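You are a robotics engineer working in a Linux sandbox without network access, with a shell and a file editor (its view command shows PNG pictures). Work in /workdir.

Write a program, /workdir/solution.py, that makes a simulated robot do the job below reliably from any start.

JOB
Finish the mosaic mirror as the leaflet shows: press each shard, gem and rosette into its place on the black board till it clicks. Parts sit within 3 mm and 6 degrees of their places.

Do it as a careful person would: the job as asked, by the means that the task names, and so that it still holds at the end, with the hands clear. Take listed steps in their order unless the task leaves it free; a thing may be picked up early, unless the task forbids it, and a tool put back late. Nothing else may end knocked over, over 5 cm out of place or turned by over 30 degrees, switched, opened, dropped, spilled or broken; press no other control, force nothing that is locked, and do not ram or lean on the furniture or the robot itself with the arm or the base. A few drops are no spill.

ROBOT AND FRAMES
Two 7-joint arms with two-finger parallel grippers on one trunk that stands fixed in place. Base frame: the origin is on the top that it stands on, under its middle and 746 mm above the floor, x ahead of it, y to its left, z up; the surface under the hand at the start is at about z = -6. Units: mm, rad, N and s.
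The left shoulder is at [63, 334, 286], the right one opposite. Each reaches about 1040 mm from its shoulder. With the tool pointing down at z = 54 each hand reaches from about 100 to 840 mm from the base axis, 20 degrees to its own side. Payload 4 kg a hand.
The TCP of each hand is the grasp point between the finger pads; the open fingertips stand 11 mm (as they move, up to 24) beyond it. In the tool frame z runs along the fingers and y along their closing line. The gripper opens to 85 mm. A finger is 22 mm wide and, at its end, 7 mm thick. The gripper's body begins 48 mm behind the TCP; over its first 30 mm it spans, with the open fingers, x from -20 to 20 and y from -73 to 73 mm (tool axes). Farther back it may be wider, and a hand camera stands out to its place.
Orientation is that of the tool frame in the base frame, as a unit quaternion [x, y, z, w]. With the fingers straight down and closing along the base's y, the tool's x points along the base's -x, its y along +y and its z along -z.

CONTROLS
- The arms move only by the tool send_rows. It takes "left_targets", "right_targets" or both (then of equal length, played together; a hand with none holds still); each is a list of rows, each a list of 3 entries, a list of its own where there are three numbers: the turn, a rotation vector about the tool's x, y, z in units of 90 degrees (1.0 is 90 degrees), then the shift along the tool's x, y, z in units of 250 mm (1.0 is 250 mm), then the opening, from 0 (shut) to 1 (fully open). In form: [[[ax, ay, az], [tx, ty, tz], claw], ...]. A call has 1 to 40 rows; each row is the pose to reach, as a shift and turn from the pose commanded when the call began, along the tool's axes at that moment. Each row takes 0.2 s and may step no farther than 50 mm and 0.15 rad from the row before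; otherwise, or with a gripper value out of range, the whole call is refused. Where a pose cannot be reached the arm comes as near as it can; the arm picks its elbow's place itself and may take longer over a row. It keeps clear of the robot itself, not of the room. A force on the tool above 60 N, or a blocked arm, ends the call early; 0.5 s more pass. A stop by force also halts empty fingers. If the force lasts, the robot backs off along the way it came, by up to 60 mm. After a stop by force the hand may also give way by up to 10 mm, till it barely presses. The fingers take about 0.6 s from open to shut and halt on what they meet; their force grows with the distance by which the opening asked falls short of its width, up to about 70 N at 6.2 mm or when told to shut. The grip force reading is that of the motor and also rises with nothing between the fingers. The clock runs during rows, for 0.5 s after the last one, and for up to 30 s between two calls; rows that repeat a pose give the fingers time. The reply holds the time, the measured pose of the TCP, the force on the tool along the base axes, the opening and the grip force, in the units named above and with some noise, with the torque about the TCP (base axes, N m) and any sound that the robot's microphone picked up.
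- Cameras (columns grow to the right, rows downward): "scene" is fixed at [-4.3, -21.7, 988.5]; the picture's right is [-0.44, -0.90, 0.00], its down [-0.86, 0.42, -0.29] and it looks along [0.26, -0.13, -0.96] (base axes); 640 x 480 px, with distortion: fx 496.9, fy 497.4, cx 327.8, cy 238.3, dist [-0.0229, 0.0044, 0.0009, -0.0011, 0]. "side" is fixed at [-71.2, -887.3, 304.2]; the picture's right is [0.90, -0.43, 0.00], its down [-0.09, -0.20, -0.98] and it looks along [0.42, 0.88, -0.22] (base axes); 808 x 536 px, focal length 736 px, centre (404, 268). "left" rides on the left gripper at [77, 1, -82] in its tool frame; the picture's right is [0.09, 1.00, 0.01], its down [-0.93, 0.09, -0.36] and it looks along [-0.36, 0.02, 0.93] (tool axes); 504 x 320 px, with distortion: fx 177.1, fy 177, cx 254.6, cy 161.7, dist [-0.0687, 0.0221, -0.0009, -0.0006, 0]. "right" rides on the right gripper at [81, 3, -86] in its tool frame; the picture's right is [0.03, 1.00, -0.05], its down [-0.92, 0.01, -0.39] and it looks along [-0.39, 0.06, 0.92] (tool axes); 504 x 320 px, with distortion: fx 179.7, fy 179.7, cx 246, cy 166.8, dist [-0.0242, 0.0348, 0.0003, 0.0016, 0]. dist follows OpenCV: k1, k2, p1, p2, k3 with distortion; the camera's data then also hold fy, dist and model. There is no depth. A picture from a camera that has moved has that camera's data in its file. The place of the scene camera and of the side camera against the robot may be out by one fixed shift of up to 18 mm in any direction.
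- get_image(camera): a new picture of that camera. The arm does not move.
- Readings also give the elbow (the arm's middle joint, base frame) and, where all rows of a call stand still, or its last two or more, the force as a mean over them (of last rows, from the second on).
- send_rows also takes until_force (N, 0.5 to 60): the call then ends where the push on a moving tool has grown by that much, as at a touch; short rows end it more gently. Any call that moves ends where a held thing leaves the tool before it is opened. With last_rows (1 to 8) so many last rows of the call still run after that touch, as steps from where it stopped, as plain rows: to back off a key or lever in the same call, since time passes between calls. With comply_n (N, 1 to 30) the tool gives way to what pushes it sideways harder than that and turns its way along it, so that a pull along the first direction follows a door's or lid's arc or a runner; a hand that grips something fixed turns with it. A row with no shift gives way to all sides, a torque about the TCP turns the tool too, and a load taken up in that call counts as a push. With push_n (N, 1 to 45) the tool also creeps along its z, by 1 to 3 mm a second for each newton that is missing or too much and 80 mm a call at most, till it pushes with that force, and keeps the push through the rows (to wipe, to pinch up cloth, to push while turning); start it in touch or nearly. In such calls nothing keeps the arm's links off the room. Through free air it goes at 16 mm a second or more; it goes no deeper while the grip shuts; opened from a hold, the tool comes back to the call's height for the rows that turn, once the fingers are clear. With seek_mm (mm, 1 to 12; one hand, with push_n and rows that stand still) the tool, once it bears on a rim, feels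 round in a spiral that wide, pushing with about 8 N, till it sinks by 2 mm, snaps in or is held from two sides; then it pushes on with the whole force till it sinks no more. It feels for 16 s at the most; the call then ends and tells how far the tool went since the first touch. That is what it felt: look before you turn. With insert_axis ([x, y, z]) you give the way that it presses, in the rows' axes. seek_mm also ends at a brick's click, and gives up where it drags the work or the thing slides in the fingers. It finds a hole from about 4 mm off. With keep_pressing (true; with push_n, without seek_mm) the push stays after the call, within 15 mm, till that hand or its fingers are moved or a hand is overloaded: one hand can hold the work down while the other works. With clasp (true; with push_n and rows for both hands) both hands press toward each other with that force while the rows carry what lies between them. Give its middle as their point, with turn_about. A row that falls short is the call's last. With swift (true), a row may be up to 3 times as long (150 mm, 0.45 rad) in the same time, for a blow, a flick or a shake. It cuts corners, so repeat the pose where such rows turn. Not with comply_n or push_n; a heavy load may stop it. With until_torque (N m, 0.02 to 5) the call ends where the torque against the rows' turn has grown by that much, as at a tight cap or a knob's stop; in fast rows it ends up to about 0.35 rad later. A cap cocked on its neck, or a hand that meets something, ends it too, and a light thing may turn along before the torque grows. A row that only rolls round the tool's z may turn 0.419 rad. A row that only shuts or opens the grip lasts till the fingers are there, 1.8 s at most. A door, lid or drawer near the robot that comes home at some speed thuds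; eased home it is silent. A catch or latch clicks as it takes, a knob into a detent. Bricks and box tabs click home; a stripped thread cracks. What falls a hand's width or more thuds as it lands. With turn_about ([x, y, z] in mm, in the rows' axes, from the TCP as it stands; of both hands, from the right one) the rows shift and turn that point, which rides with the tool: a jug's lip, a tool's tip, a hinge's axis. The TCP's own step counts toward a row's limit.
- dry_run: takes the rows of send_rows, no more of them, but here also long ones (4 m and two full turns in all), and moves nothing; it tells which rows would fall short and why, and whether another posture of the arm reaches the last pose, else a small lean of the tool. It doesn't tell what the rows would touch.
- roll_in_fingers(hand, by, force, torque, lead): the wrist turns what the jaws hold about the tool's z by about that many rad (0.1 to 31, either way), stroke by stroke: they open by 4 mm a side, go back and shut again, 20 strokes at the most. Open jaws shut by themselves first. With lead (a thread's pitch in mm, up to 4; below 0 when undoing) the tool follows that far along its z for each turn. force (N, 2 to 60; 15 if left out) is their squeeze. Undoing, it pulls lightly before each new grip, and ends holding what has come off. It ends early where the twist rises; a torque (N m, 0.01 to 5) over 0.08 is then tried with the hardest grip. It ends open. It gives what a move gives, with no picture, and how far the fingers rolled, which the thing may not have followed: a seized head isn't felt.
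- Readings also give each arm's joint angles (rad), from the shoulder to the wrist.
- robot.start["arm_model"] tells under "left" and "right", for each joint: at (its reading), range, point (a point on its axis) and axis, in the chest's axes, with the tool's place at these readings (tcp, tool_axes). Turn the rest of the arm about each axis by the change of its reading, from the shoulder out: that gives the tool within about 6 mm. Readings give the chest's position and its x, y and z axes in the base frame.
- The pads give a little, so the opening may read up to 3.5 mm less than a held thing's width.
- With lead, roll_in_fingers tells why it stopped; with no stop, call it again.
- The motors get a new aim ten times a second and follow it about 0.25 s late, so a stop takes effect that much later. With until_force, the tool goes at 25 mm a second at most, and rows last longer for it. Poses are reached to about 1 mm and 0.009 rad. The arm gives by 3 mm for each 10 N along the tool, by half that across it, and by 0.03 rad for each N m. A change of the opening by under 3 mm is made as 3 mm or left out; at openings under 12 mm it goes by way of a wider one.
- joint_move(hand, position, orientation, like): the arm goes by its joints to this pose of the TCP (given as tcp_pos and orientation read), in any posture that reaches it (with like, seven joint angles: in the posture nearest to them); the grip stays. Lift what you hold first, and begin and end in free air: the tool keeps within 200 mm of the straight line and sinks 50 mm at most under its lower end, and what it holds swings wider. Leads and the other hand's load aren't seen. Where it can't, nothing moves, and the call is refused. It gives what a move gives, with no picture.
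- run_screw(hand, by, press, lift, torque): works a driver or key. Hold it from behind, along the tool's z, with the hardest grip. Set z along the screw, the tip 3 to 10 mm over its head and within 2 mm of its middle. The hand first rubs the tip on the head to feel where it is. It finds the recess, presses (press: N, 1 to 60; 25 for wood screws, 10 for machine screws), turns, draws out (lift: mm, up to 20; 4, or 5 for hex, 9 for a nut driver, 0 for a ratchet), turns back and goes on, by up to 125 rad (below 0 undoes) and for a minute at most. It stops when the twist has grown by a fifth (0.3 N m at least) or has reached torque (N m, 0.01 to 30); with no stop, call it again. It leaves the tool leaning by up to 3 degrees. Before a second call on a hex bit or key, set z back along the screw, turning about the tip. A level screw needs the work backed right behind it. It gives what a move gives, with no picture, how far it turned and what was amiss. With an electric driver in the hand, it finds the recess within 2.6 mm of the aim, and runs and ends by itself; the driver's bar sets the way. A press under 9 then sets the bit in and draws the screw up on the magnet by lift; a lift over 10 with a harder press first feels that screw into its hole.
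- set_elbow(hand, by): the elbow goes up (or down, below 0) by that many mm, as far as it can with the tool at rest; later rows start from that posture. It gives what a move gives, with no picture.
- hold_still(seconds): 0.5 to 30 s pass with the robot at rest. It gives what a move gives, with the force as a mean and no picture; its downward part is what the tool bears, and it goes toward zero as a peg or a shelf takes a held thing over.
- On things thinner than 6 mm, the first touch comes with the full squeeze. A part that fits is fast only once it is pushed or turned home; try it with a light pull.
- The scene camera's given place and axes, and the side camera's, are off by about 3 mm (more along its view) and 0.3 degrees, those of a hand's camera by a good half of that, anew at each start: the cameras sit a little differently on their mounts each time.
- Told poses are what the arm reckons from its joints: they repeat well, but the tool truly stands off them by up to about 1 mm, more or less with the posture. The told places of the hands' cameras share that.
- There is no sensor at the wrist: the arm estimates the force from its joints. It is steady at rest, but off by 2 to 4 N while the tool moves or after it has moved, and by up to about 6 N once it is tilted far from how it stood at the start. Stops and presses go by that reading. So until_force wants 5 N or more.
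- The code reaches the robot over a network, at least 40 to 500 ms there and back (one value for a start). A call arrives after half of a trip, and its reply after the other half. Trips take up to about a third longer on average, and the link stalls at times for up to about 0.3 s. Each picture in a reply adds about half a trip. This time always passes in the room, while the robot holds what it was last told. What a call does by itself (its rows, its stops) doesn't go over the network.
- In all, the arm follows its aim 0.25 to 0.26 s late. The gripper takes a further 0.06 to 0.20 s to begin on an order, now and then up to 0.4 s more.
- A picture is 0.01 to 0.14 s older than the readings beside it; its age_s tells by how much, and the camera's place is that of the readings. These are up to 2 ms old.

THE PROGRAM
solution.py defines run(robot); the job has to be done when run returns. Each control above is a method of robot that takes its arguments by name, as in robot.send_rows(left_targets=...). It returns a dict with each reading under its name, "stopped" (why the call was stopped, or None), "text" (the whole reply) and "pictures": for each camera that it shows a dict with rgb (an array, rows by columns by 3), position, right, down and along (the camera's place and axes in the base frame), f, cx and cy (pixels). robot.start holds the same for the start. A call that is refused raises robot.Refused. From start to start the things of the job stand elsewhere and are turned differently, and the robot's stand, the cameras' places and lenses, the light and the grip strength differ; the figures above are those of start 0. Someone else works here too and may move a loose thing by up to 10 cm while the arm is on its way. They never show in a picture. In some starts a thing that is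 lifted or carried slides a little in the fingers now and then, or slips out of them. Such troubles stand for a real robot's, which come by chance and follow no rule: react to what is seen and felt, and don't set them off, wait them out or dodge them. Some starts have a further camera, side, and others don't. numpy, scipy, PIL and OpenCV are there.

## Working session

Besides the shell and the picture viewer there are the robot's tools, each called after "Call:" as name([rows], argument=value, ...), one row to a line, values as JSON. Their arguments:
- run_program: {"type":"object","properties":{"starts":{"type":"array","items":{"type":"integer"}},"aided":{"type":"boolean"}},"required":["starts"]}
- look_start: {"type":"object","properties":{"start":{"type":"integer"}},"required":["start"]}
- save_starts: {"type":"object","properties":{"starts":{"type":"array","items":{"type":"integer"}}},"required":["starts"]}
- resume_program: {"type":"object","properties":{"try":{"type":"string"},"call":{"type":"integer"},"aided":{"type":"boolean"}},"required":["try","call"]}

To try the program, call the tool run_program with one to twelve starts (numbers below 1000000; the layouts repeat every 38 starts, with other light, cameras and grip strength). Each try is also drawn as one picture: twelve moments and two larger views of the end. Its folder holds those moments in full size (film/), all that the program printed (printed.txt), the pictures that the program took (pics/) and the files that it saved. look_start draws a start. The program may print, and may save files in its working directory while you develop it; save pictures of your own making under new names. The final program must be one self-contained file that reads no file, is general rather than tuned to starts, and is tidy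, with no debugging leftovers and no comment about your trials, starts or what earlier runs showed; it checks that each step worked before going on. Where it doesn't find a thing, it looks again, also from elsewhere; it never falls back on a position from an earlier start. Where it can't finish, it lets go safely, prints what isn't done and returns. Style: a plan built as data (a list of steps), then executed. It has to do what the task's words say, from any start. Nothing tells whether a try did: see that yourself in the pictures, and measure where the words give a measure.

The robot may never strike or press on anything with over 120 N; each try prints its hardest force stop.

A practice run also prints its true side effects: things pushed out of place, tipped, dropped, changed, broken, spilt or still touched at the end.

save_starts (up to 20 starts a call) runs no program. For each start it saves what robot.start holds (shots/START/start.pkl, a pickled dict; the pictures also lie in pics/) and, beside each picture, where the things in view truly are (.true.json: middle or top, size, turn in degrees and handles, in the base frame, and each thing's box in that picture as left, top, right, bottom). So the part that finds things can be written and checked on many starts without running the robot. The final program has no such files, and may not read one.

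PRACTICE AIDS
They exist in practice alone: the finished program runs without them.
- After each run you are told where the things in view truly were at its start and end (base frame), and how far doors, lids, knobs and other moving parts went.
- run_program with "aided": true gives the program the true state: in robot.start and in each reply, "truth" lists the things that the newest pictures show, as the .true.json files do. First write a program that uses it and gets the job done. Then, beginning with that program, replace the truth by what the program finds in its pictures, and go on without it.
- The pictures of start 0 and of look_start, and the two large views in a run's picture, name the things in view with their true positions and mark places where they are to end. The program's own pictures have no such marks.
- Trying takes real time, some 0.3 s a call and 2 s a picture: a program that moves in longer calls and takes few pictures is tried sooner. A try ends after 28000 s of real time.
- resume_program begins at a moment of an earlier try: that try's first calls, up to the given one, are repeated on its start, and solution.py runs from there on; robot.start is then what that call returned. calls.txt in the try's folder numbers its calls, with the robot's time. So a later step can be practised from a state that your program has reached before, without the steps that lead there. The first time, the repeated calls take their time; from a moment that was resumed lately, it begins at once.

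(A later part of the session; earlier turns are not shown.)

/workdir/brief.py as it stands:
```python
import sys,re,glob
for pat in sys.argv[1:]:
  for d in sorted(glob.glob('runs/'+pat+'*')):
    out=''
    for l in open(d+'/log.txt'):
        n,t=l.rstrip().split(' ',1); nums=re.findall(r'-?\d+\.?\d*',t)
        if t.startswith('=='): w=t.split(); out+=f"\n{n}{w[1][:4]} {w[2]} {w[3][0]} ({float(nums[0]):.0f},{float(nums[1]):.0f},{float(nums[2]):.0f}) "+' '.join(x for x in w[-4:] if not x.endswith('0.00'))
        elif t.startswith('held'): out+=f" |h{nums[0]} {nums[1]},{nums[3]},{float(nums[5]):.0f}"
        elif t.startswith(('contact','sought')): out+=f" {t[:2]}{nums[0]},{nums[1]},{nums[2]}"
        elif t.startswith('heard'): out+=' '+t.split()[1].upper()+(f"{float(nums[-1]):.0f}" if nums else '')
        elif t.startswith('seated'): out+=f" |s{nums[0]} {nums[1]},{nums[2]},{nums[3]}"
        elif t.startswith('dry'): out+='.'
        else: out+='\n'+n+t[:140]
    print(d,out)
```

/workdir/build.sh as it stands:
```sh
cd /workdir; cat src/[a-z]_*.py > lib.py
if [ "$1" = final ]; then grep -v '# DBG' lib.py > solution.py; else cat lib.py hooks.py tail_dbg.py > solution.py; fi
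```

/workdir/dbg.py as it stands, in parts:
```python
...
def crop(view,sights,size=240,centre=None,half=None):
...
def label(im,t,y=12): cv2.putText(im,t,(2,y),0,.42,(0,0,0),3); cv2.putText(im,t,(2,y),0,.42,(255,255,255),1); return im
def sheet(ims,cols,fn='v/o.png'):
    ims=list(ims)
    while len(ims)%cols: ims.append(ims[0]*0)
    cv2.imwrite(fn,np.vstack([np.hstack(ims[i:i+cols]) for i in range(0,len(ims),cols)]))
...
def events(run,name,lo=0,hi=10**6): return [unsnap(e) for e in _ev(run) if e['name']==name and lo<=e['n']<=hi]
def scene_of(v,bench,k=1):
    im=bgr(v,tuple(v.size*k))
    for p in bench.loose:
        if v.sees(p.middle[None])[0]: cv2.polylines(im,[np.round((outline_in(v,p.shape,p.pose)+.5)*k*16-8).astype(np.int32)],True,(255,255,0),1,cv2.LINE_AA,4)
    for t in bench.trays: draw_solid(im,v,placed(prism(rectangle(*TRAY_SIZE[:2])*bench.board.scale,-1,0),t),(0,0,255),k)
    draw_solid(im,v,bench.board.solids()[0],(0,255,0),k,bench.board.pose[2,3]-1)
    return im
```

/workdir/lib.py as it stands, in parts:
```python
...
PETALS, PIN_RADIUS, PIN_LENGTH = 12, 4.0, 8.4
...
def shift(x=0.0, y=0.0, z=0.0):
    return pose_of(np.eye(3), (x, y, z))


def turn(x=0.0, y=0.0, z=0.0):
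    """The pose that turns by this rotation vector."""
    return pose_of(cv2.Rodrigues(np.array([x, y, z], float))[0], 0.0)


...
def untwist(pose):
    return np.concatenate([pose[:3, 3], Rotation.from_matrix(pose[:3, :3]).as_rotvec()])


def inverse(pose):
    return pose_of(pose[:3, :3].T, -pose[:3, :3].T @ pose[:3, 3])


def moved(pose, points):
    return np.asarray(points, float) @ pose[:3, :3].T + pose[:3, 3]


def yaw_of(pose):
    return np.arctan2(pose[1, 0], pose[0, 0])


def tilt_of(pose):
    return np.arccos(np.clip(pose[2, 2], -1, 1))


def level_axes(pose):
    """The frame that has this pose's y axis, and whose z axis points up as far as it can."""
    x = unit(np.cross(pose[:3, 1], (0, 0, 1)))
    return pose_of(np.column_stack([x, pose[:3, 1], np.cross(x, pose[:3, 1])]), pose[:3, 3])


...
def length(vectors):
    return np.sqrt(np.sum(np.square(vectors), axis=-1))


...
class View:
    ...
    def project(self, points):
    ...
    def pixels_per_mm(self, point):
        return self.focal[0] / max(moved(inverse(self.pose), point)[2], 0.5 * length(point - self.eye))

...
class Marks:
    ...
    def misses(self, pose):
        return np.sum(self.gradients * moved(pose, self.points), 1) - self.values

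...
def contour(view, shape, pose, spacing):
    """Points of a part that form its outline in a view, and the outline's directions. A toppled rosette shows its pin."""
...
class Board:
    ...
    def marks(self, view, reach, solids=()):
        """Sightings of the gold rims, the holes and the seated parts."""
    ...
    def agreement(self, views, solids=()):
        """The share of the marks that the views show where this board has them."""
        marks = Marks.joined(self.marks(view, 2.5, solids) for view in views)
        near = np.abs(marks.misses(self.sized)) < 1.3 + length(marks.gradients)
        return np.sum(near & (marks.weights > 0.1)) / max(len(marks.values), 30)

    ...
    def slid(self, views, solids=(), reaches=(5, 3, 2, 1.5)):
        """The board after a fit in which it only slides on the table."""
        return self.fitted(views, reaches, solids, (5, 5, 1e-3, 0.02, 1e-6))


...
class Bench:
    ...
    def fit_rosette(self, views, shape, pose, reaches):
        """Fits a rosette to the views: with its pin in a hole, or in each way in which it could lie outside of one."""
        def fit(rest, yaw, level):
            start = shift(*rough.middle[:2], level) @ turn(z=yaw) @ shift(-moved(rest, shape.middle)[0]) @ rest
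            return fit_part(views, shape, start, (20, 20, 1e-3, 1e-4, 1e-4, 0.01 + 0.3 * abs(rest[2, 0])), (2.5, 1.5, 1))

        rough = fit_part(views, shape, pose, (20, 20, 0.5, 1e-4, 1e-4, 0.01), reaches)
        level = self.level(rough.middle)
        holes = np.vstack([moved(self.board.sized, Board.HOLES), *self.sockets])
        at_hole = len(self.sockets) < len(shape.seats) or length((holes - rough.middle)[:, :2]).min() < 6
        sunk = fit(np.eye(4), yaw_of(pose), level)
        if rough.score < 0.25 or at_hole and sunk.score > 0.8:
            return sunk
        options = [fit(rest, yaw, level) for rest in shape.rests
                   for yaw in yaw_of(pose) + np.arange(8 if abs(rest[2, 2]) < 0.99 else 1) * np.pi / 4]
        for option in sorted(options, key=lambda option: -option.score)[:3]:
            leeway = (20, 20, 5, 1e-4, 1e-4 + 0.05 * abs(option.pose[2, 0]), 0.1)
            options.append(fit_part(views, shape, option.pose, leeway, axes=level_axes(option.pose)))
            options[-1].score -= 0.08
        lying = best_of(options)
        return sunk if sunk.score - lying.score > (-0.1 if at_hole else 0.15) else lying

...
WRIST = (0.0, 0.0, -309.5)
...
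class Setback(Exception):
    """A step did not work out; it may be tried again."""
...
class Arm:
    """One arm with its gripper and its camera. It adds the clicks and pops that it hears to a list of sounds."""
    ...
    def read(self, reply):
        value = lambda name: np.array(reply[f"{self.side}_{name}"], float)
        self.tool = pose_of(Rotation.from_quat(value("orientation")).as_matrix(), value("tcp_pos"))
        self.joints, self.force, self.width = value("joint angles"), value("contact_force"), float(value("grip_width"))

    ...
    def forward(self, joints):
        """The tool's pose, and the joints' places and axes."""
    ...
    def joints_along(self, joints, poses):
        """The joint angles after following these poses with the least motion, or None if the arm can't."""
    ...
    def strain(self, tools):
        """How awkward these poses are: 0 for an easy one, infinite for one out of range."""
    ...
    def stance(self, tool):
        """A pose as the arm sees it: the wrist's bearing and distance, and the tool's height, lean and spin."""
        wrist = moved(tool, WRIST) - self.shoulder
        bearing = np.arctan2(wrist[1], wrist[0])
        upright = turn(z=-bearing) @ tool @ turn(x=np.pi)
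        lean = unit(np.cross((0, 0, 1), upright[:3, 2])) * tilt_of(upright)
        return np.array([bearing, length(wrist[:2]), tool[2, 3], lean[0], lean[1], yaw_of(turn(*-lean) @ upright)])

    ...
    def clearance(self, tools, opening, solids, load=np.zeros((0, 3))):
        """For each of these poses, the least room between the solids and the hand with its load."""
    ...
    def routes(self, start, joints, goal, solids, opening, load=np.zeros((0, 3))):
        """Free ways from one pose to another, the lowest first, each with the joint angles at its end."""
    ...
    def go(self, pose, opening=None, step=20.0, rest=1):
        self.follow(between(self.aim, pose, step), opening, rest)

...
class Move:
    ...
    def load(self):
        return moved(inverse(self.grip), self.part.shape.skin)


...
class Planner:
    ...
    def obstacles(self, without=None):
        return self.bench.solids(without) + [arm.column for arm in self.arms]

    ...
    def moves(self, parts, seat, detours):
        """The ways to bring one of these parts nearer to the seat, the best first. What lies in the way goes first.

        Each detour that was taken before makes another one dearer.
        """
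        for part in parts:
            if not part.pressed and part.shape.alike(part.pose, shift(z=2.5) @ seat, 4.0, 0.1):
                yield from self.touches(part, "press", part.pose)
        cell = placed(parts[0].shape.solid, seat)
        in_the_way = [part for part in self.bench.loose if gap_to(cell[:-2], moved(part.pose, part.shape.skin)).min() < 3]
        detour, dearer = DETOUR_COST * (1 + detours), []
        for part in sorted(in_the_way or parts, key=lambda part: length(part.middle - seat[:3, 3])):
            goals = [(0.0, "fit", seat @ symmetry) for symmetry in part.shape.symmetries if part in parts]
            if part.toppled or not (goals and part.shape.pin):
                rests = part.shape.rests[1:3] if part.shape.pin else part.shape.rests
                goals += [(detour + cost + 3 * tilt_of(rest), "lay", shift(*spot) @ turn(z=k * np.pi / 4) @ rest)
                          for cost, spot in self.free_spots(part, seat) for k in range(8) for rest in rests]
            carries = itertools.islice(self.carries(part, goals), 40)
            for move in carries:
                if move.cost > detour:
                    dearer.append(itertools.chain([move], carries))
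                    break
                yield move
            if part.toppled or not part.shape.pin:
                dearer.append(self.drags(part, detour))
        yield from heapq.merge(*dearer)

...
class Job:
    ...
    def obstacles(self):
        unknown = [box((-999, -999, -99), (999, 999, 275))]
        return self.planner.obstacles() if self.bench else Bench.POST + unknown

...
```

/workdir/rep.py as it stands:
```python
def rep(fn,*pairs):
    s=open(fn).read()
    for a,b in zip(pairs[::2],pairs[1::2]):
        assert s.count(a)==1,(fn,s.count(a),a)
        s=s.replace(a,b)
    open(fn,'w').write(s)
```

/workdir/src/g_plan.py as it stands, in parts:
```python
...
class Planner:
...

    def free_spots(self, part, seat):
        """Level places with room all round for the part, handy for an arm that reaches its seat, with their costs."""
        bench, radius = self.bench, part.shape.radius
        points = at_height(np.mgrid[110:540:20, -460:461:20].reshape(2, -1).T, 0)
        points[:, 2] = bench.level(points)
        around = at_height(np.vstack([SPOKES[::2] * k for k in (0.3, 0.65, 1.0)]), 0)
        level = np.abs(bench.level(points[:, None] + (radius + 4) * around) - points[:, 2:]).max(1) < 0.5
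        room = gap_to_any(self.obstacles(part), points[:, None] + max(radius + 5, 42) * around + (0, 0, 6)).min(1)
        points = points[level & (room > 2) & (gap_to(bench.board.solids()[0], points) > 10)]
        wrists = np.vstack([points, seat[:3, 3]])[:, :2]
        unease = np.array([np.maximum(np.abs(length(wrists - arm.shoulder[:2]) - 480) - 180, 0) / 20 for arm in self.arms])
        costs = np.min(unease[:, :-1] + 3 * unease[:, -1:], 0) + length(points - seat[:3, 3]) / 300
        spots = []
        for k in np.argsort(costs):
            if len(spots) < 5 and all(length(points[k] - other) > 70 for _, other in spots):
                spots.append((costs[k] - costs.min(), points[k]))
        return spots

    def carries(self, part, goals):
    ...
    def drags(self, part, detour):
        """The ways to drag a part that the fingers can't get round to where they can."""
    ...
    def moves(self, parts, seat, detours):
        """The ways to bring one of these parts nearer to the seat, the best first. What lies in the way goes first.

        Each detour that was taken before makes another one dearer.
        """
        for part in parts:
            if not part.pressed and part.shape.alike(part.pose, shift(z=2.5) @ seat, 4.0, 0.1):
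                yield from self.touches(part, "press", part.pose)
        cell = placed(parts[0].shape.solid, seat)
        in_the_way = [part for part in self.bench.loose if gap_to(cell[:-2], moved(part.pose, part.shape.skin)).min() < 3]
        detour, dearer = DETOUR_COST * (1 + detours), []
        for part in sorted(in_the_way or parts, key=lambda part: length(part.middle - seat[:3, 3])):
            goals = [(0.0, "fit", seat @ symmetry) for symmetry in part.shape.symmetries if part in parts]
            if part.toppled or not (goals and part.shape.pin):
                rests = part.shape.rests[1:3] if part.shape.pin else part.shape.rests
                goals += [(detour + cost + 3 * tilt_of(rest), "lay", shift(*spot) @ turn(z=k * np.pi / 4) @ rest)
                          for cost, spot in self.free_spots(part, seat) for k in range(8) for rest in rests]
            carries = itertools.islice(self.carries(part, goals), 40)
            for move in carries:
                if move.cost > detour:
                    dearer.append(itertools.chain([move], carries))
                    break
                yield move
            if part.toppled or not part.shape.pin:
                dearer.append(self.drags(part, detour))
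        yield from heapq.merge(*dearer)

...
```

```bash
cd /workdir && python - <<'EOF'
from rep import rep
rep('src/g_plan.py',
"""            if part.toppled or not (goals and part.shape.pin):
                rests = part.shape.rests[1:3] if part.shape.pin else part.shape.rests
                goals += [(detour + cost + 3 * tilt_of(rest), "lay", shift(*spot) @ turn(z=k * np.pi / 4) @ rest)
                          for cost, spot in self.free_spots(part, seat) for k in range(8) for rest in rests]
""","""            if part.toppled or not (goals and part.shape.pin):
                goals += [(detour + cost, "lay", pose) for cost, pose in self.stopovers(part, seat)]
""",
"""dearer.append(self.drags(part, detour))""","""dearer.append(self.drags(part, detour + 30 * part.toppled))""",
'''    def free_spots(self, part, seat):
        """Level places with room all round for the part, handy for an arm that reaches its seat, with their costs."""
''','''    def stopovers(self, part, seat):
        """Poses in which the part could lie with room all round, handy for an arm that reaches its seat, with their costs.

        A rosette is turned up stage by stage: from its face onto its side, and from there onto pin and rim.
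        """
''',
"""        return spots
""","""        rests = part.shape.rests[1:3] or part.shape.rests
        return [(cost + 4 * (tilt_of(rest) - tilt_of(part.pose)), shift(*spot) @ turn(z=k * np.pi / 4) @ rest)
                for cost, spot in spots for k in range(8) for rest in rests]
""")
EOF
sh build.sh; python t24.py
```

```text
0 [ 353.9 -330.7] tilt 0.8: fit r c3.2 L0.8/0.0 ->0.0 (0s)
0 [ 350.7 -119.2] tilt 1.6: lay l c3.5 L0.2/0.6 ->0.8 (0s) fit r c3.7 L0.6/0.2 ->0.0 (0s)
0 [284.9 -32.6] tilt 3.1: drag l c35.8 L0.0/0.0 ->3.1 (1s) lay r c9.3 L0.6/1.0 ->1.6 (0s) lay l c13.5 L0.0/0.8 ->0.8 (0s) fit r c4.1 L0.6/0.2 ->0.0 (0s)
0 [ 312.9 -207.6] tilt 0.8: fit l c3.2 L0.8/0.0 ->0.0 (0s)
0 [ 410.1 -153.7] tilt 1.6: lay l c3.6 L0.2/0.6 ->0.8 (0s) fit r c2.9 L0.8/0.0 ->0.0 (0s)
0 [232.4  86.4] tilt 3.1: lay l c4.2 L0.6/1.0 ->1.6 (0s) lay r c8.6 L0.6/0.2 ->0.8 (0s) fit r c6.6 L0.6/0.2 ->0.0 (0s)
2 [371.6 292.1] tilt 0.8: fit l c3.6 L0.8/0.0 ->0.0 (0s)
2 [217.5  98.9] tilt 1.6: lay l c3.6 L0.4/0.4 ->0.8 (0s) fit l c2.9 L0.8/0.0 ->0.0 (0s)
2 [ 366.  -167.9] tilt 3.1: lay r c3.9 L1.0/0.6 ->1.6 (0s) lay l c8.6 L0.2/0.6 ->0.8 (0s) fit l c4.1 L0.6/0.2 ->0.0 (0s)
2 [342.7   7.6] tilt 0.8: fit l c2.9 L0.8/0.0 ->0.0 (0s)
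2 [241.4 223.7] tilt 1.6: lay r c3.5 L0.6/0.2 ->0.8 (0s) fit r c5.0 L0.4/0.4 ->0.0 (0s)
2 [ 420.4 -215.9] tilt 3.1: lay r c4.0 L0.6/1.0 ->1.6 (0s) lay l c8.5 L0.6/0.2 ->0.8 (0s) fit l c2.8 L0.8/0.0 ->0.0 (0s)
7 [445.4 -19.7] tilt 0.8: fit l c2.9 L0.8/0.0 ->0.0 (0s)
7 [401.6 234.9] tilt 1.6: lay l c3.7 L0.0/0.8 ->0.8 (0s) fit r c5.0 L0.6/0.2 ->0.0 (0s)
7 [260.3  97.5] tilt 3.1: drag r c35.8 L0.0/0.0 ->3.1 (1s) drag r c40.6 L0.0/0.0 ->3.1 (1s) drag l c45.6 L0.0/0.0 ->3.1 (1s) drag l c50.8 L0.0/0.0 ->3.1 (1s) drag l c55.7 L0.0/0.0 ->3.1 (1s) drag l c60.5 L0.0/0.0 ->3.1 (1s)
7 [ 469.8 -244.6] tilt 0.8: fit l c2.9 L0.8/0.0 ->0.0 (0s)
7 [450.5 -54.1] tilt 1.6: lay r c3.5 L0.4/0.4 ->0.8 (0s) fit l c3.0 L0.8/0.0 ->0.0 (0s)
7 [268.8 188. ] tilt 3.1: drag r c35.8 L0.0/0.0 ->3.1 (1s) drag r c40.8 L0.0/0.0 ->3.1 (1s) drag r c45.8 L0.0/0.0 ->3.1 (1s) drag r c50.8 L0.0/0.0 ->3.1 (1s) drag r c55.6 L0.0/0.0 ->3.1 (1s) drag r c60.6 L0.0/0.0 ->3.1 (1s)
```

```bash
cd /workdir && python - <<'EOF'
from rep import rep
rep('src/g_plan.py',
"""            carries = itertools.islice(self.carries(part, goals), 40)
""","""            for _ in range(PETALS // 2 * bool(tilt_of(part.pose) > 3)):
                if not any(self.carries(part, goals)):  # on its face, a rosette can be taken from any other side
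                    part.pose = part.pose @ part.shape.symmetries[1]
            carries = itertools.islice(self.carries(part, goals), 40)
""")
rep('src/e_room.py',"for yaw in yaw_of(pose) + np.arange(8","for yaw in yaw_of(level_axes(pose)) + np.arange(8")
EOF
sh build.sh; python t24.py | grep 'tilt 3'
cat > exp_drop.py <<'EOF'


_travel, _take, CH = Arm.travel, Job.take, {"n": 0}
_fit = Job.fit


def take(self, move):
    _take(self, move)
    CH["armed"] = CH["n"] > 0


def travel(self, goal, solids, opening=None, load=np.zeros((0, 3))):
    if not (len(load) and CH.get("armed")):
        return _travel(self, goal, solids, opening, load)
    CH["armed"], CH["n"] = False, CH["n"] - 1
    poses, _ = next(self.routes(self.aim, self.joints, goal, solids, self.width, load))
    poses = poses[:38] + poses[:38][-1:] * 2
    rows = self.rows(poses, 0)
    r = rows[self.side + "_targets"]
    k = np.random.default_rng(int(abs(goal[0, 3]) * 100)).integers(1, max(len(r) - 4, 2))
    for row in r[k:]:
        row[2] = (self.width + 9) / 85
    self.read(self.robot.send_rows(**rows)); self.aim = self.tool
    print("dropped", k, len(r))
    self.go(shift(z=30) @ self.aim, 0)
    raise Setback("dropped on purpose")


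def fit(self, kind, number):
    if CH.get("step") != (kind, number):
        CH["step"], CH["n"] = (kind, number), 1
    _fit(self, kind, number)


Arm.travel, Job.take, Job.fit = travel, take, fit
EOF
(cat lib.py exp_drop.py; echo 'LEAFLET = [("rosette",) * 4]'; cat hooks.py tail_dbg.py) > solution.py
```

```text
0 [284.9 -32.6] tilt 3.1: lay l c5.6 L0.6/1.0 ->1.6 (2s) lay r c8.5 L0.0/0.8 ->0.8 (0s) fit l c2.8 L0.8/0.0 ->0.0 (0s)
0 [232.4  86.4] tilt 3.1: lay l c4.2 L0.6/1.0 ->1.6 (1s) lay r c8.6 L0.6/0.2 ->0.8 (0s) fit r c6.6 L0.6/0.2 ->0.0 (0s)
2 [ 366.  -167.9] tilt 3.1: lay r c3.9 L1.0/0.6 ->1.6 (1s) lay l c8.6 L0.2/0.6 ->0.8 (0s) fit l c4.1 L0.6/0.2 ->0.0 (0s)
2 [ 420.4 -215.9] tilt 3.1: lay r c4.0 L0.6/1.0 ->1.6 (1s) lay l c8.5 L0.6/0.2 ->0.8 (0s) fit l c2.8 L0.8/0.0 ->0.0 (0s)
7 [260.3  97.5] tilt 3.1: drag r c35.8 L0.0/0.0 ->3.1 (2s) drag r c40.6 L0.0/0.0 ->3.1 (2s) drag l c45.6 L0.0/0.0 ->3.1 (2s) drag l c50.8 L0.0/0.0 ->3.1 (1s) drag l c55.7 L0.0/0.0 ->3.1 (2s) drag l c60.5 L0.0/0.0 ->3.1 (2s)
7 [268.8 188. ] tilt 3.1: drag r c35.8 L0.0/0.0 ->3.1 (2s) drag r c40.8 L0.0/0.0 ->3.1 (2s) drag r c45.8 L0.0/0.0 ->3.1 (2s) drag r c50.8 L0.0/0.0 ->3.1 (1s) drag r c55.6 L0.0/0.0 ->3.1 (2s) drag r c60.6 L0.0/0.0 ->3.1 (1s)
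```

Call:
run_program(starts=[2,7,9])

```text
start 2: the program ran to its end; ended at 1438 s after 650 calls; force stops 0; side effects: none; picture: runs/015_start2/film.png
truly, at the start (base frame, mm): black mirror board middle [309.0, 47.0, 4.0], turned 7.0 degrees; blue shard middle [411.0, -159.0, 16.0], turned 133.0 degrees; yellow shard middle [254.0, 209.0, 16.0], turned -23.0 degrees; pink shard middle [384.0, -288.0, 16.0], turned 46.0 degrees; teal shard middle [309.0, -306.0, 16.0], turned -91.0 degrees; orange shard middle [184.0, -222.0, 3.0], turned 19.0 degrees; purple shard middle [435.0, 331.0, 16.0], turned -115.0 degrees; green shard middle [333.0, 360.0, 16.0], turned 9.0 degrees; red shard middle [183.0, 419.0, 14.0], turned -20.0 degrees; white gem middle [339.0, 248.0, 16.0], turned 71.0 degrees; white gem middle [506.0, -200.0, 16.0], turned 114.0 degrees; gold rosette middle [417.0, 398.0, 11.0], turned 65.0 degrees; gold rosette middle [480.0, -147.0, 11.0], turned 143.0 degrees; gold rosette middle [435.0, 237.0, 11.0], turned 107.0 degrees; gold rosette middle [497.0, -308.0, 11.0], turned 68.0 degrees; second shard tray middle [381.0, -239.0, 1.0], turned -84.0 degrees
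truly, at the end (base frame, mm): black mirror board middle [309.0, 47.0, 4.0], turned 7.0 degrees; blue shard middle [411.0, -159.0, 16.0], turned 133.0 degrees; yellow shard middle [254.0, 209.0, 16.0], turned -22.0 degrees; pink shard middle [384.0, -288.0, 16.0], turned 46.0 degrees; teal shard middle [309.0, -306.0, 16.0], turned -91.0 degrees; orange shard middle [184.0, -222.0, 3.0], turned 19.0 degrees; purple shard middle [435.0, 331.0, 16.0], turned -115.0 degrees; green shard middle [333.0, 360.0, 16.0], turned 9.0 degrees; red shard middle [183.0, 419.0, 14.0], turned -20.0 degrees; white gem middle [339.0, 248.0, 16.0], turned 71.0 degrees; white gem middle [443.0, -267.0, 16.0], turned 117.0 degrees; gold rosette middle [172.0, 99.0, 13.0], turned 96.0 degrees; gold rosette middle [107.0, -63.0, 7.0], turned -43.0 degrees; gold rosette middle [409.0, 171.0, 7.0], turned 81.0 degrees; gold rosette middle [431.0, 129.0, 13.0], turned 38.0 degrees
[77] press in rosette 1: dropped on purpose
[144] press in rosette 2: dropped on purpose
[191] press in rosette 2: the board is not in sight
[268] press in rosette 3: dropped on purpose
[423] press in rosette 3: the part does not click into its seat
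[459] press in rosette 3: the left arm finds no way
[504] press in rosette 3: the left arm finds no way
[540] press in rosette 3: the left arm finds no way
[576] press in rosette 3: the left arm finds no way
[612] press in rosette 3: the left arm finds no way
[648] press in rosette 3: the left arm finds no way
[650] Not done: press in rosette 3; press in rosette 4; move the hands clear

start 7: the program ran to its end; ended at 1396 s after 768 calls; force stops 0; side effects: none; picture: runs/015_start7/film.png
truly, at the start (base frame, mm): black mirror board middle [322.0, -98.0, 4.0], turned -69.0 degrees; blue shard middle [434.0, -296.0, 14.0], turned 143.0 degrees; yellow shard middle [265.0, 104.0, 14.0], turned -133.0 degrees; pink shard middle [333.0, 230.0, 14.0], turned -82.0 degrees; teal shard middle [329.0, -409.0, 14.0], turned 46.0 degrees; orange shard middle [276.0, -352.0, 13.0], turned 141.0 degrees; purple shard middle [336.0, 159.0, 14.0], turned 66.0 degrees; green shard middle [431.0, -413.0, 14.0], turned -89.0 degrees; red shard middle [152.0, 190.0, 8.0], turned 74.0 degrees; white gem middle [414.0, 216.0, 14.0], turned -177.0 degrees; white gem middle [557.0, -315.0, 3.0], turned 166.0 degrees; gold rosette middle [387.0, 280.0, 10.0], turned -55.0 degrees; gold rosette middle [484.0, -260.0, 10.0], turned 45.0 degrees; gold rosette middle [430.0, 148.0, 10.0], turned 114.0 degrees; gold rosette middle [519.0, -393.0, 10.0], turned -69.0 degrees; blue shorts middle [358.0, 458.0, 33.0], its own corners (two of the hem, then the upper outer ends) [[357.0, 504.0, 1.0], [233.0, 464.0, 1.0], [260.0, 363.0, 5.0], [410.0, 374.0, 2.0]], the middle of its top edge [289.0, 419.0, 1.0], 18% lying open
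truly, at the end (base frame, mm): black mirror board middle [322.0, -99.0, 4.0], turned -69.0 degrees; blue shard middle [434.0, -296.0, 14.0], turned 143.0 degrees; yellow shard middle [265.0, 104.0, 14.0], turned -133.0 degrees; pink shard middle [333.0, 230.0, 14.0], turned -82.0 degrees; teal shard middle [329.0, -409.0, 14.0], turned 46.0 degrees; orange shard middle [276.0, -352.0, 13.0], turned 141.0 degrees; purple shard middle [336.0, 160.0, 14.0], turned 66.0 degrees; green shard middle [430.0, -413.0, 14.0], turned -89.0 degrees; red shard middle [152.0, 190.0, 8.0], turned 74.0 degrees; white gem middle [414.0, 216.0, 14.0], turned -177.0 degrees; white gem middle [557.0, -315.0, 3.0], turned 166.0 degrees; gold rosette middle [208.0, -23.0, 12.0], turned 29.0 degrees; gold rosette middle [417.0, -182.0, 12.0], turned 51.0 degrees; gold rosette middle [336.0, 26.0, 12.0], turned 115.0 degrees; gold rosette middle [210.0, -244.0, 6.0], turned 34.0 degrees; second shard tray middle [412.0, -350.0, 1.0], turned -75.0 degrees
[80] press in rosette 1: dropped on purpose
[146] press in rosette 2: dropped on purpose
[225] press in rosette 3: dropped on purpose
[312] press in rosette 4: dropped on purpose
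[362] press in rosette 4: the right arm finds no way
[412] press in rosette 4: the rosette part is not where it was
[642] press in rosette 4: the part does not click into its seat
[768] press in rosette 4: the left arm finds no way
[768] press in rosette 4: the left arm finds no way
[768] press in rosette 4: the left arm finds no way
[768] press in rosette 4: the left arm finds no way
[768] Not done: press in rosette 4; move the hands clear

start 9: the program ran to its end; ended at 1108 s after 528 calls; force stops 0; side effects: none; picture: runs/015_start9/film.png
truly, at the start (base frame, mm): black mirror board middle [337.0, -9.0, 0.0], turned -101.0 degrees; blue shard middle [410.0, 218.0, 10.0], turned 124.0 degrees; yellow shard middle [250.0, 227.0, 10.0], turned 12.0 degrees; pink shard middle [282.0, -312.0, 10.0], turned 170.0 degrees; teal shard middle [175.0, -321.0, 10.0], turned 84.0 degrees; orange shard middle [163.0, -220.0, 10.0], turned 22.0 degrees; purple shard middle [324.0, -222.0, 10.0], turned -5.0 degrees; green shard middle [429.0, 307.0, 10.0], turned 151.0 degrees; red shard middle [279.0, 410.0, 5.0], turned 95.0 degrees; white gem middle [505.0, 212.0, 10.0], turned -178.0 degrees; white gem middle [405.0, -322.0, 10.0], turned 37.0 degrees; gold rosette middle [512.0, 315.0, 6.0], turned 15.0 degrees; gold rosette middle [411.0, -223.0, 6.0], turned -76.0 degrees; gold rosette middle [484.0, 165.0, 6.0], turned -54.0 degrees; gold rosette middle [382.0, -374.0, 6.0], turned -37.0 degrees; first shard tray middle [398.0, 259.0, -4.0], turned -101.0 degrees
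truly, at the end (base frame, mm): black mirror board middle [338.0, -2.0, 0.0], turned -99.0 degrees; blue shard middle [411.0, 219.0, 10.0], turned 124.0 degrees; yellow shard middle [250.0, 228.0, 10.0], turned 12.0 degrees; pink shard middle [282.0, -312.0, 10.0], turned 170.0 degrees; teal shard middle [175.0, -321.0, 10.0], turned 84.0 degrees; orange shard middle [163.0, -220.0, 10.0], turned 22.0 degrees; purple shard middle [323.0, -222.0, 10.0], turned -6.0 degrees; green shard middle [429.0, 308.0, 10.0], turned 151.0 degrees; red shard middle [279.0, 411.0, 5.0], turned 95.0 degrees; white gem middle [506.0, 213.0, 10.0], turned -178.0 degrees; white gem middle [405.0, -322.0, 10.0], turned 37.0 degrees; gold rosette middle [272.0, 134.0, 8.0], turned -165.0 degrees; gold rosette middle [381.0, -135.0, 8.0], turned -60.0 degrees; gold rosette middle [421.0, 109.0, 8.0], turned -118.0 degrees; gold rosette middle [232.0, -110.0, 8.0], turned -75.0 degrees; purple t-shirt middle [362.0, -549.0, 30.0], its own corners (two of the hem, then the upper outer ends) [[382.0, -471.0, -4.0], [385.0, -549.0, -4.0], [262.0, -547.0, -5.0], [445.0, -503.0, -3.0]], the middle of its top edge [293.0, -630.0, -4.0], 17% lying open
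[79] press in rosette 1: dropped on purpose
[240] press in rosette 2: dropped on purpose
[311] press in rosette 3: dropped on purpose
[356] press in rosette 3: the right arm did not get there: stopped in row 7 (right hand): the held thing left the tool; the commanded pose is now the measur
[471] press in rosette 4: dropped on purpose
[528] The mosaic mirror is finished.
```

```bash
cd /workdir && python brief.py 015 | cut -c1-170
```

```text
runs/015_start2 
[70]rose fit r (435,238,15) s0.83 c0.9
[76]dropped 5 14
[77]press in rosette 1: dropped on purpose
[114]rose fit l (418,398,15) s0.79 c1.2 |h0.58 0.,-0.7,-0 co-0.1,0.1,1.4 SNAP28 |s0.66 -0.5,1.1,-0.
[137]rose fit l (480,-146,15) s0.78 c0.3
[143]dropped 5 13
[144]press in rosette 2: dropped on purpose
[182]rose fit r (497,-307,15) s0.85 c0.5 |h0.37 -0.1,0.,-0
[191]press in rosette 2: the board is not in sight
[231]rose fit l (430,130,16) s0.77 c0.3 |h0.49 0.1,-2.1,-0 co0.4,0.5,-1.3 SNAP22 |s0.54 -1.,0.2,-0.
[261]rose lay l (474,146,9) s0.75 tilt0.80 lean0.79 c5.9
[267]dropped 14 21
[268]press in rosette 3: dropped on purpose
[305]rose lay l (168,-62,16) s0.50 tilt3.14 lean2.55 c3.7
[323]rose lay l (105,-63,9) s0.68 tilt0.80 lean1.77 c14.9
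[341]rose lay l (105,-63,9) s0.63 tilt0.80 lean1.57 c19.2
[359]rose lay l (105,-64,9) s0.65 tilt0.80 lean1.77 c24.5
[377]rose lay l (106,-64,8) s0.64 tilt1.57 lean2.55 c29.6
[395]rose lay l (104,-65,9) s0.63 tilt0.80 lean1.77 c37.1
[413]rose lay l (105,-64,8) s0.61 tilt1.57 lean2.55 c39.6
[423]press in rosette 3: the part does not click into its seat
[459]press in rosette 3: the left arm finds no way
[504]press in rosette 3: the left arm finds no way
[540]press in rosette 3: the left arm finds no way
[576]press in rosette 3: the left arm finds no way
[612]press in rosette 3: the left arm finds no way
[648]press in rosette 3: the left arm finds no way
[650]Not done: press in rosette 3; press in rosette 4; move the hands clear
[650]cpu 350 s
runs/015_start7 
[73]rose fit r (430,149,13) s0.90 c0.3
[79]dropped 1 10
[80]press in rosette 1: dropped on purpose
[117]rose fit r (430,150,13) s0.87 c0.3 |h0.52 0.1,-1.6,-0 SNAP-0 co-0.5,0.1,-1.4 |s0.8 0.5,-0.4,-0.
[139]rose fit r (484,-259,13) s0.92 c0.3
[145]dropped 4 9
[146]press in rosette 2: dropped on purpose
[194]rose fit r (426,-189,22) s0.69 c0.3 |h0.53 -0.1,-0.4,0 SNAP1 co0.,0.2,-0. |s0.81 -0.1,-0.5,-0.
[218]rose fit l (386,280,13) s0.87 c0.4
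[224]dropped 6 15
[225]press in rosette 3: dropped on purpose
[263]rose lay r (333,68,7) s0.75 tilt1.57 lean0.98 c4.3
[281]rose fit r (170,42,8) s0.83 tilt0.80 lean0.20 c3.7 |h0.81 1.5,-0.,0 co0.3,-0.1,2.9 SNAP42 |s0.87 0.6,-0.1,-0.
[305]rose fit r (519,-393,13) s0.89 c1.4
[311]dropped 12 17
[312]press in rosette 4: dropped on purpose
[350]rose drag l (237,-220,8) s0.78 tilt0.80 lean0.80 c35.8
[362]press in rosette 4: the right arm finds no way
[400]rose drag l (218,-220,2) s0.83 tilt3.14 lean3.14 c36.0
[412]press in rosette 4: the rosette part is not where it was
[451]rose drag l (219,-221,2) s0.83 tilt3.14 lean3.14 c35.9
[483]rose fit l (201,-228,10) s0.83 c0.3 |h0.52 0.,-2.6,0 co0.1,-0.,5.5 so0.4,0.,5.5
[512]rose fit l (289,-229,15) s0.84 c0.3 |h0.52 -1.5,-0.,0 co0.2,0.3,-0.
[539]rose fit l (291,-234,15) s0.80 c0.3 |h0.69 0.,0.,0 co-0.3,0.,0.6
[566]rose fit l (292,-236,15) s0.81 c0.3 |h0.56 -0.1,0.,0 co0.4,-0.3,-0.2
[594]rose fit l (290,-236,15) s0.81 c0.3 |h0.62 -0.,0.,0 co0.4,-0.7,0.2
[622]rose fit l (291,-234,15) s0.80 c0.3 |h0.71 0.,-0.,0 co1.1,0.5,0.2
[642]press in rosette 4: the part does not click into its seat
[710]rose fit r (294,-241,20) s0.86 tilt0.80 lean0.20 c4.1 |h0.58 0.,-6.1,-0 co-0.1,-0.,2.1
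[754]rose lay l (277,-229,20) s0.84 tilt0.80 lean0.79 c5.2
[768]press in rosette 4: the left arm finds no way
[768]press in rosette 4: the left arm finds no way
[768]press in rosette 4: the left arm finds no way
[768]press in rosette 4: the left arm finds no way
[768]Not done: press in rosette 4; move the hands clear
[768]cpu 297 s
runs/015_start9 
[72]rose fit r (484,164,10) s0.81 c0.3
[78]dropped 3 8
[79]press in rosette 1: dropped on purpose
[145]rose lay r (391,99,16) s0.63 tilt1.57 lean1.18 c3.5
[165]rose lay l (463,174,10) s0.68 tilt3.14 lean2.55 c9.0
[186]rose lay r (498,61,3) s0.68 tilt1.57 lean1.77 c14.3
[206]rose fit l (454,163,16) s0.79 tilt0.80 c2.6 |h0.6 0.,-1.2,0 co-0.3,-0.,1.9 SNAP47 |s0.66 -0.1,-0.1,-0.
[233]rose fit r (411,-224,10) s0.83 c0.3
[239]dropped 3 9
[240]press in rosette 2: dropped on purpose
[277]rose fit l (396,-182,15) s0.72 tilt0.80 c2.8 |h0.62 0.1,-1.1,-0 co0.7,0.2,7.5 so8.5,-7.2,1.3 SNAP47 |s0.64 -0.5,0.4,0.
[304]rose fit l (513,317,10) s0.86 c0.5
[310]dropped 7 15
[311]press in rosette 3: dropped on purpose
[349]rose fit r (386,180,18) s0.74 c0.3
[356]press in rosette 3: the right arm did not get there: stopped in row 7 (right hand): the held thing left the tool; the commanded pose is now 
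[394]rose fit l (313,158,15) s0.67 tilt0.80 c3.1 |h0.34 -0.,0.,-0 co0.3,-0.3,6.9 so1.5,1.3,6.5 |h0.31 -1.4,0.,-0 co0.6,0.3,6.5 so7.2,-2.4,6.8 |h0.37 0.,-0.,-0 co0.,0.6,6.
[438]rose fit l (276,124,18) s0.61 tilt0.80 c2.6 |h0.73 0.2,-0.,-0 co-0.3,0.2,2.2 SNAP47 |s0.7 -0.3,-0.4,-0.
[464]rose fit r (382,-374,10) s0.81 c0.5
[470]dropped 8 14
[471]press in rosette 4: dropped on purpose
[510]rose fit l (261,-135,23) s0.66 c0.3 |h0.72 -0.1,-1.3,0 co-0.,-1.,4.1 SNAP1 so0.,-1.,3.2 |s0.59 -0.2,-0.,0.
[528]The mosaic mirror is finished.
[528]cpu 169 s
```

```bash
cd /workdir && cat > ros.py <<'EOF'
from dbg import *
def rose_crop(v,q,size=150,half=24,centre=None,dots=True):
    p=q.middle if centre is None else centre
    im=crop(v,[],size,v.project(p),half*v.pixels_per_mm(p))
    if dots:
      for u in (v.project(moved(q.pose,contour(v,q.shape,q.pose,3)[0]))-v.project(p))*size/2/half/v.pixels_per_mm(p)+size/2: cv2.circle(im,tuple(int(x) for x in u),0,(255,255,0),-1)
      u=(v.project(moved(q.pose,(0,0,-q.shape.pin)))-v.project(p))*size/2/half/v.pixels_per_mm(p)+size/2; cv2.circle(im,tuple(int(x) for x in u),1,(0,0,255),-1)
    return im
if __name__=='__main__':
    data=[];ims=[]
    for r in ('015_start2','015_start7','015_start9'):
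        for e in events(r,'inspect'):
            b,views,p=e['after']
            if any(length((s-p.middle)[:2])<4 for s in b.sockets): continue
            if r[-1]=='2' and e['n'] in range(355,415) or r[-1]=='7' and e['n'] in range(560,625): continue
            data.append((r[-1]+':'+str(e['n']),e['args'],p))
            for v in (views*2)[:2]: ims.append(label(rose_crop(v,p),f"{r[-1]}:{e['n']} {tilt_of(p.pose):.1f} {p.score:.2f}"))
    pickle.dump(data,open('roses.pkl','wb')); print(len(ims)); sheet(ims,10)
EOF
python ros.py
```

```text
80
```

View /workdir/v/o.png

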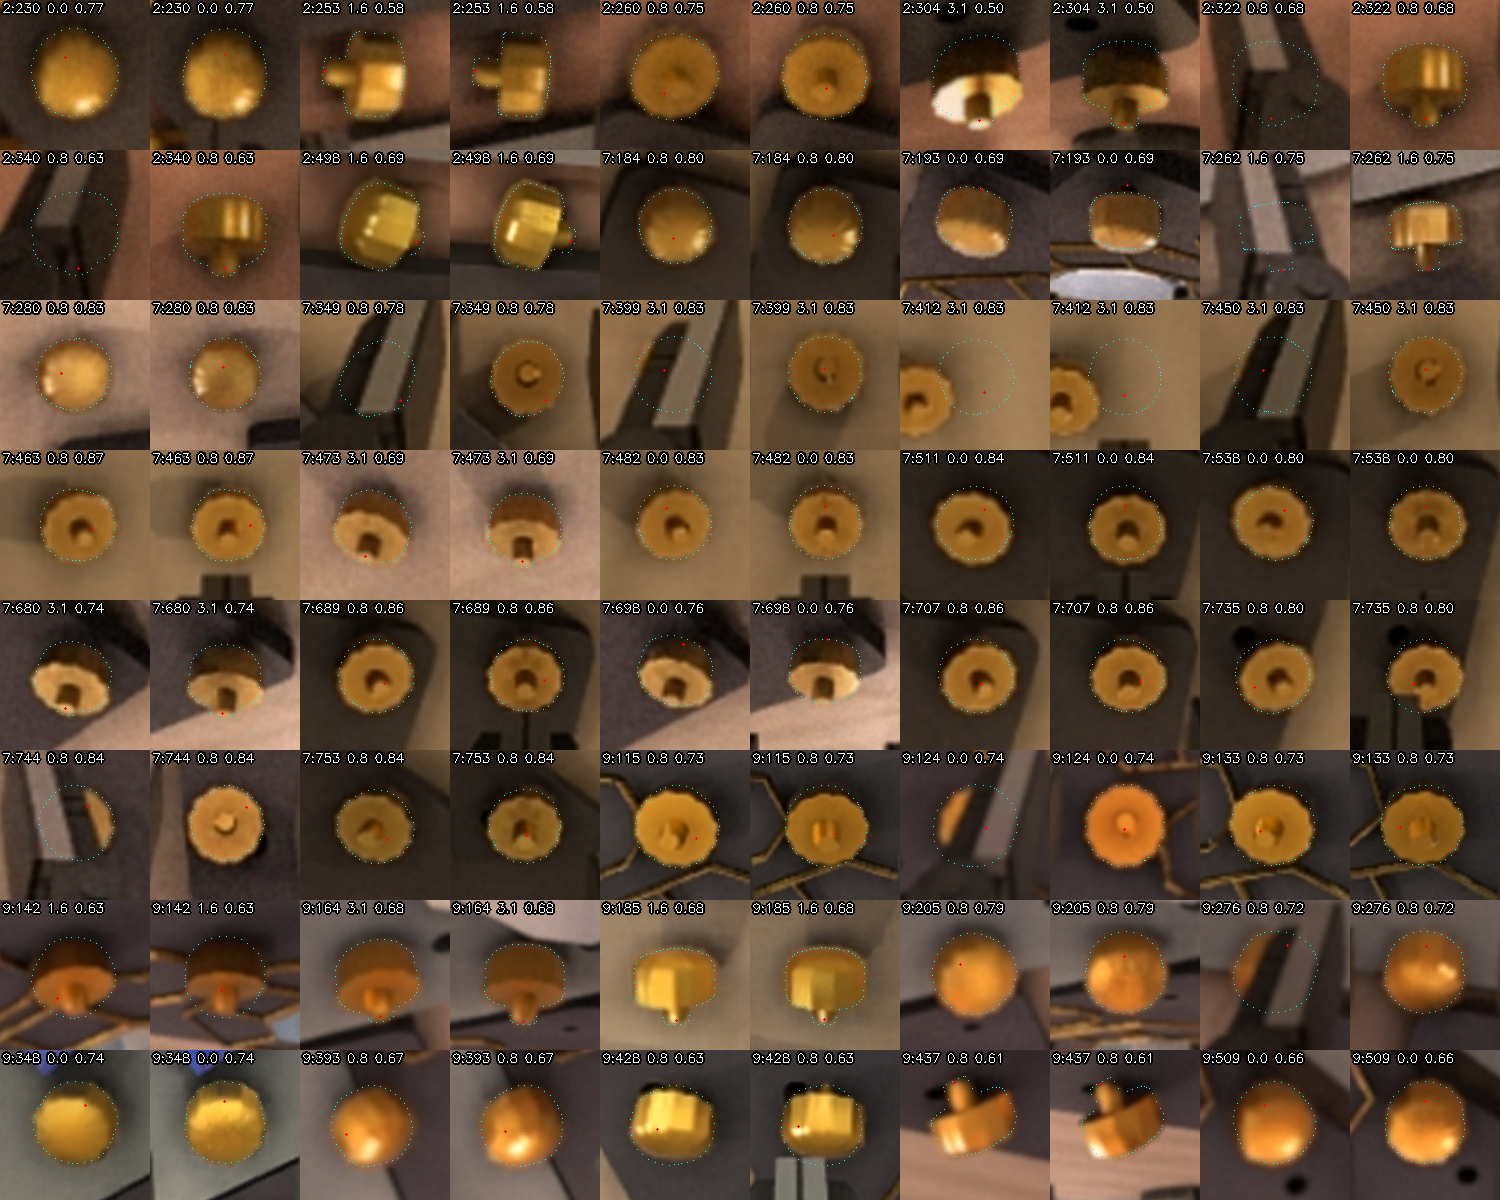

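```bash
cd /workdir && cat show.py | head -30; python show.py 015_start7 753 768; python show.py 015_start2 457 460;  python show.py 015_start2 186 191; grep -n "^\[45[0-9]\]\|^\[76[0-9]\]" runs/015_start[27]/log.txt | cut -c1-220 | head
```

```text
"""show.py run a b : readings of calls a..b"""
from dbg import *
import sys
st,calls=pickle.load(open('runs/'+sys.argv[1]+'/calls.pkl','rb'))
np.set_printoptions(precision=1)
for a,b in zip(sys.argv[2::2],sys.argv[3::2]):
  for n in range(int(a),int(b)+1):
    nm,k,r=calls[n-1]
    if isinstance(r,str): print(n,nm,'REFUSED',r); continue
    if nm=='send_rows':
        h='left' if 'left_targets' in k else 'right'; rows=k[h+'_targets']
        print(n,h[0],len(rows),np.array(rows[-1][1])*250,f"o{rows[-1][2]*85:.0f}",{a:b for a,b in k.items() if 'targets' not in a and a!='insert_axis'} or '','->',r[h+'_tcp_pos'],'F',r[h+'_contact_force'],'w',r[h+'_grip_width'],r[h+'_finger_force'],(r['stopped'] or '')[:70],r.get('heard') or '')
    elif nm!='dry_run': print(n,nm,k.get('camera',''))
753 get_image left
756 l 6 [0.7 0.9 0.2] o36  -> [277.4, -228.0, 68.8] F [-1.4, 0.7, -2.0] w 36.5 0.1  
757 l 8 [ 0.5 -0.3 29.7] o36 {'until_force': 9} -> [277.8, -228.0, 38.5] F [-2.4, -0.3, -1.1] w 36.5 0.0  
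758 l 1 [0. 0. 0.] o0  -> [278.1, -228.0, 38.9] F [-2.9, -0.2, -0.8] w 22.5 70.6  
759 l 3 [ -0.1   0.4 -29.8] o0  -> [277.4, -228.2, 68.6] F [-0.4, -0.2, -1.2] w 22.5 70.9  
761 l 9 [45.4 52.1 -0.1] o0  -> [209.9, -243.5, 68.0] F [-1.4, 0.5, -1.2] w 22.5 70.8  
762 l 12 [ 0.9 -0.  47.9] o0 {'until_force': 6} -> [210.6, -244.8, 26.2] F [-1.0, -0.6, -0.5] w 22.5 70.4 stopped in row 12 (left hand): the force on the tool changed by as muc 
763 l 1 [0. 0. 0.] o29  -> [210.1, -243.5, 26.0] F [-0.7, -0.9, -1.1] w 29.2 0.1  
764 l 3 [ -0.5  -0.  -35. ] o29  -> [209.7, -243.5, 60.9] F [-0.8, -0.5, -1.9] w 29.2 0.1  
767 l 7 [ 11.3  49.6 -45.1] o36  -> [160.1, -256.1, 106.1] F [-1.0, 0.3, -1.8] w 36.0 0.0  
768 get_image left
458 l 35 [-467.2  284.1  354.9] o40  -> [85.5, -19.0, 94.5] F [-0.3, 1.6, -0.1] w 40.4 0.1  
459 get_image left
186 r 1 [0. 0. 0.] o0  -> [497.1, -307.6, 34.4] F [0.4, 0.8, 0.0] w 26.4 89.9  
187 r 4 [  0.4   0.  -37.7] o0  -> [497.0, -307.0, 71.7] F [-0.1, -0.9, 0.1] w 26.4 36.2  
189 r 17 [ 418.4 -142.4    0.7] o0  -> [430.6, 129.9, 70.7] F [-1.0, -1.1, 0.2] w 26.4 89.8  
190 get_image right
191 get_image scene
runs/015_start2/log.txt:31:[459] press in rosette 3: the left arm finds no way
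runs/015_start7/log.txt:33:[451] == rosette drag left [ 219.2 -221.1    2.3] s0.83 tilt3.14 lean3.14 c35.9
runs/015_start7/log.txt:58:[768] press in rosette 4: the left arm finds no way
runs/015_start7/log.txt:59:[768] press in rosette 4: the left arm finds no way
runs/015_start7/log.txt:60:[768] press in rosette 4: the left arm finds no way
runs/015_start7/log.txt:61:[768] press in rosette 4: the left arm finds no way
runs/015_start7/log.txt:62:[768] Not done: press in rosette 4; move the hands clear
runs/015_start7/log.txt:63:[768] cpu 297 s
```

```bash
cd /workdir && cat > t25.py <<'EOF'
from dbg import *
np.set_printoptions(precision=2)
for r,n in (('015_start7',767),('015_start2',458)):
    st,calls=pickle.load(open('runs/'+r+'/calls.pkl','rb'))
    e=events(r,'moves',0,n)[-1]; s=e['args'][0]; b,arms=s['bench'],s['arms']; arm=arms[0]
    print(arm.limits)
    for k in range(n-12,n+1):
        if calls[k-1][0]=='send_rows': print(k,calls[k-1][2]['left_joint angles'])
    arm.read(calls[n-1][2]); arm.aim=arm.tool
    print('stance',arm.stance(arm.tool),'strain',arm.strain(arm.tool),length(moved(arm.tool,WRIST)-arm.shoulder), 'fk',untwist(inverse(arm.tool)@arm.forward(arm.joints)[0]))
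    print(arm.joints_along(arm.joints,[arm.tool]), [arm.joints_along(arm.joints,[shift(z=z)@arm.tool]) is not None for z in (5,10,20,40)])
    print(arm.clearance(arm.tool,85,Planner(b,arms).obstacles()))
e=events('015_start2','track_board',186,192)[0]; s,views,sol=e['args']; b=s['bench']; v=views[0]
print(b.board.agreement(views,sol), b.board.slid(views,sol).agreement(views,sol))
im=scene_of(v,b,2); m=b.board.marks(v,2.5,sol)
for u,w,x in zip(v.project(moved(b.board.sized,m.points)),m.weights,m.misses(b.board.sized)): cv2.circle(im,tuple(int(a) for a in u*2+1),2,(0,255,0) if w>.1 and abs(x)<2 else (0,0,255),-1)
cv2.imwrite('v/o.png',im)
EOF
python t25.py
```

```text
[[-3.05 -2.2  -3.05  0.03 -3.05 -2.04 -3.05]
 [ 3.05  2.2   3.05  2.53  3.05  2.04  3.05]]
756 [0.983, 0.974, -0.473, 1.189, 0.449, 1.091, 0.576]
757 [0.977, 1.019, -0.48, 1.206, 0.485, 1.04, 0.553]
758 [0.976, 1.019, -0.482, 1.206, 0.487, 1.04, 0.56]
759 [0.974, 0.979, -0.492, 1.187, 0.468, 1.096, 0.565]
761 [1.136, 0.944, -0.374, 1.216, 0.353, 1.058, 0.028]
762 [1.143, 1.005, -0.354, 1.234, 0.368, 0.979, 0.017]
763 [1.143, 1.004, -0.354, 1.239, 0.368, 0.976, 0.016]
764 [1.14, 0.953, -0.368, 1.222, 0.353, 1.042, 0.026]
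767 [1.096, 1.517, -1.904, 0.846, 1.676, 2.046, -0.391]
stance [ -1.42 656.51 106.1    0.03   0.2   -0.15] strain 0.6229010619466279 668.0007882871539 fk [-0.15 -0.73  0.7   0.   -0.   -0.  ]
None [False, False, False, False]
[-11.26]
[[-3.05 -2.2  -3.05  0.03 -3.05 -2.04 -3.05]
 [ 3.05  2.2   3.05  2.53  3.05  2.04  3.05]]
447 [-0.695, -0.115, 0.005, 1.51, 0.003, 1.745, -0.002]
450 [-0.695, -0.115, 0.005, 1.51, 0.003, 1.745, -0.002]
453 [-0.695, -0.115, 0.005, 1.51, 0.003, 1.745, -0.002]
458 [0.201, 0.948, -0.66, 2.442, -1.55, 0.447, -3.007]
stance [ -0.68 265.59  94.5   -0.97   0.1   -1.68] strain 2.7490518457281867 266.2010268275634 fk [ 0.04  0.07  0.39  0.    0.   -0.  ]
[ 0.2   0.95 -0.66  2.44 -1.55  0.45 -3.01] [False, False, False, False]
[-25.58]
0.4666666666666667 0.4666666666666667
```

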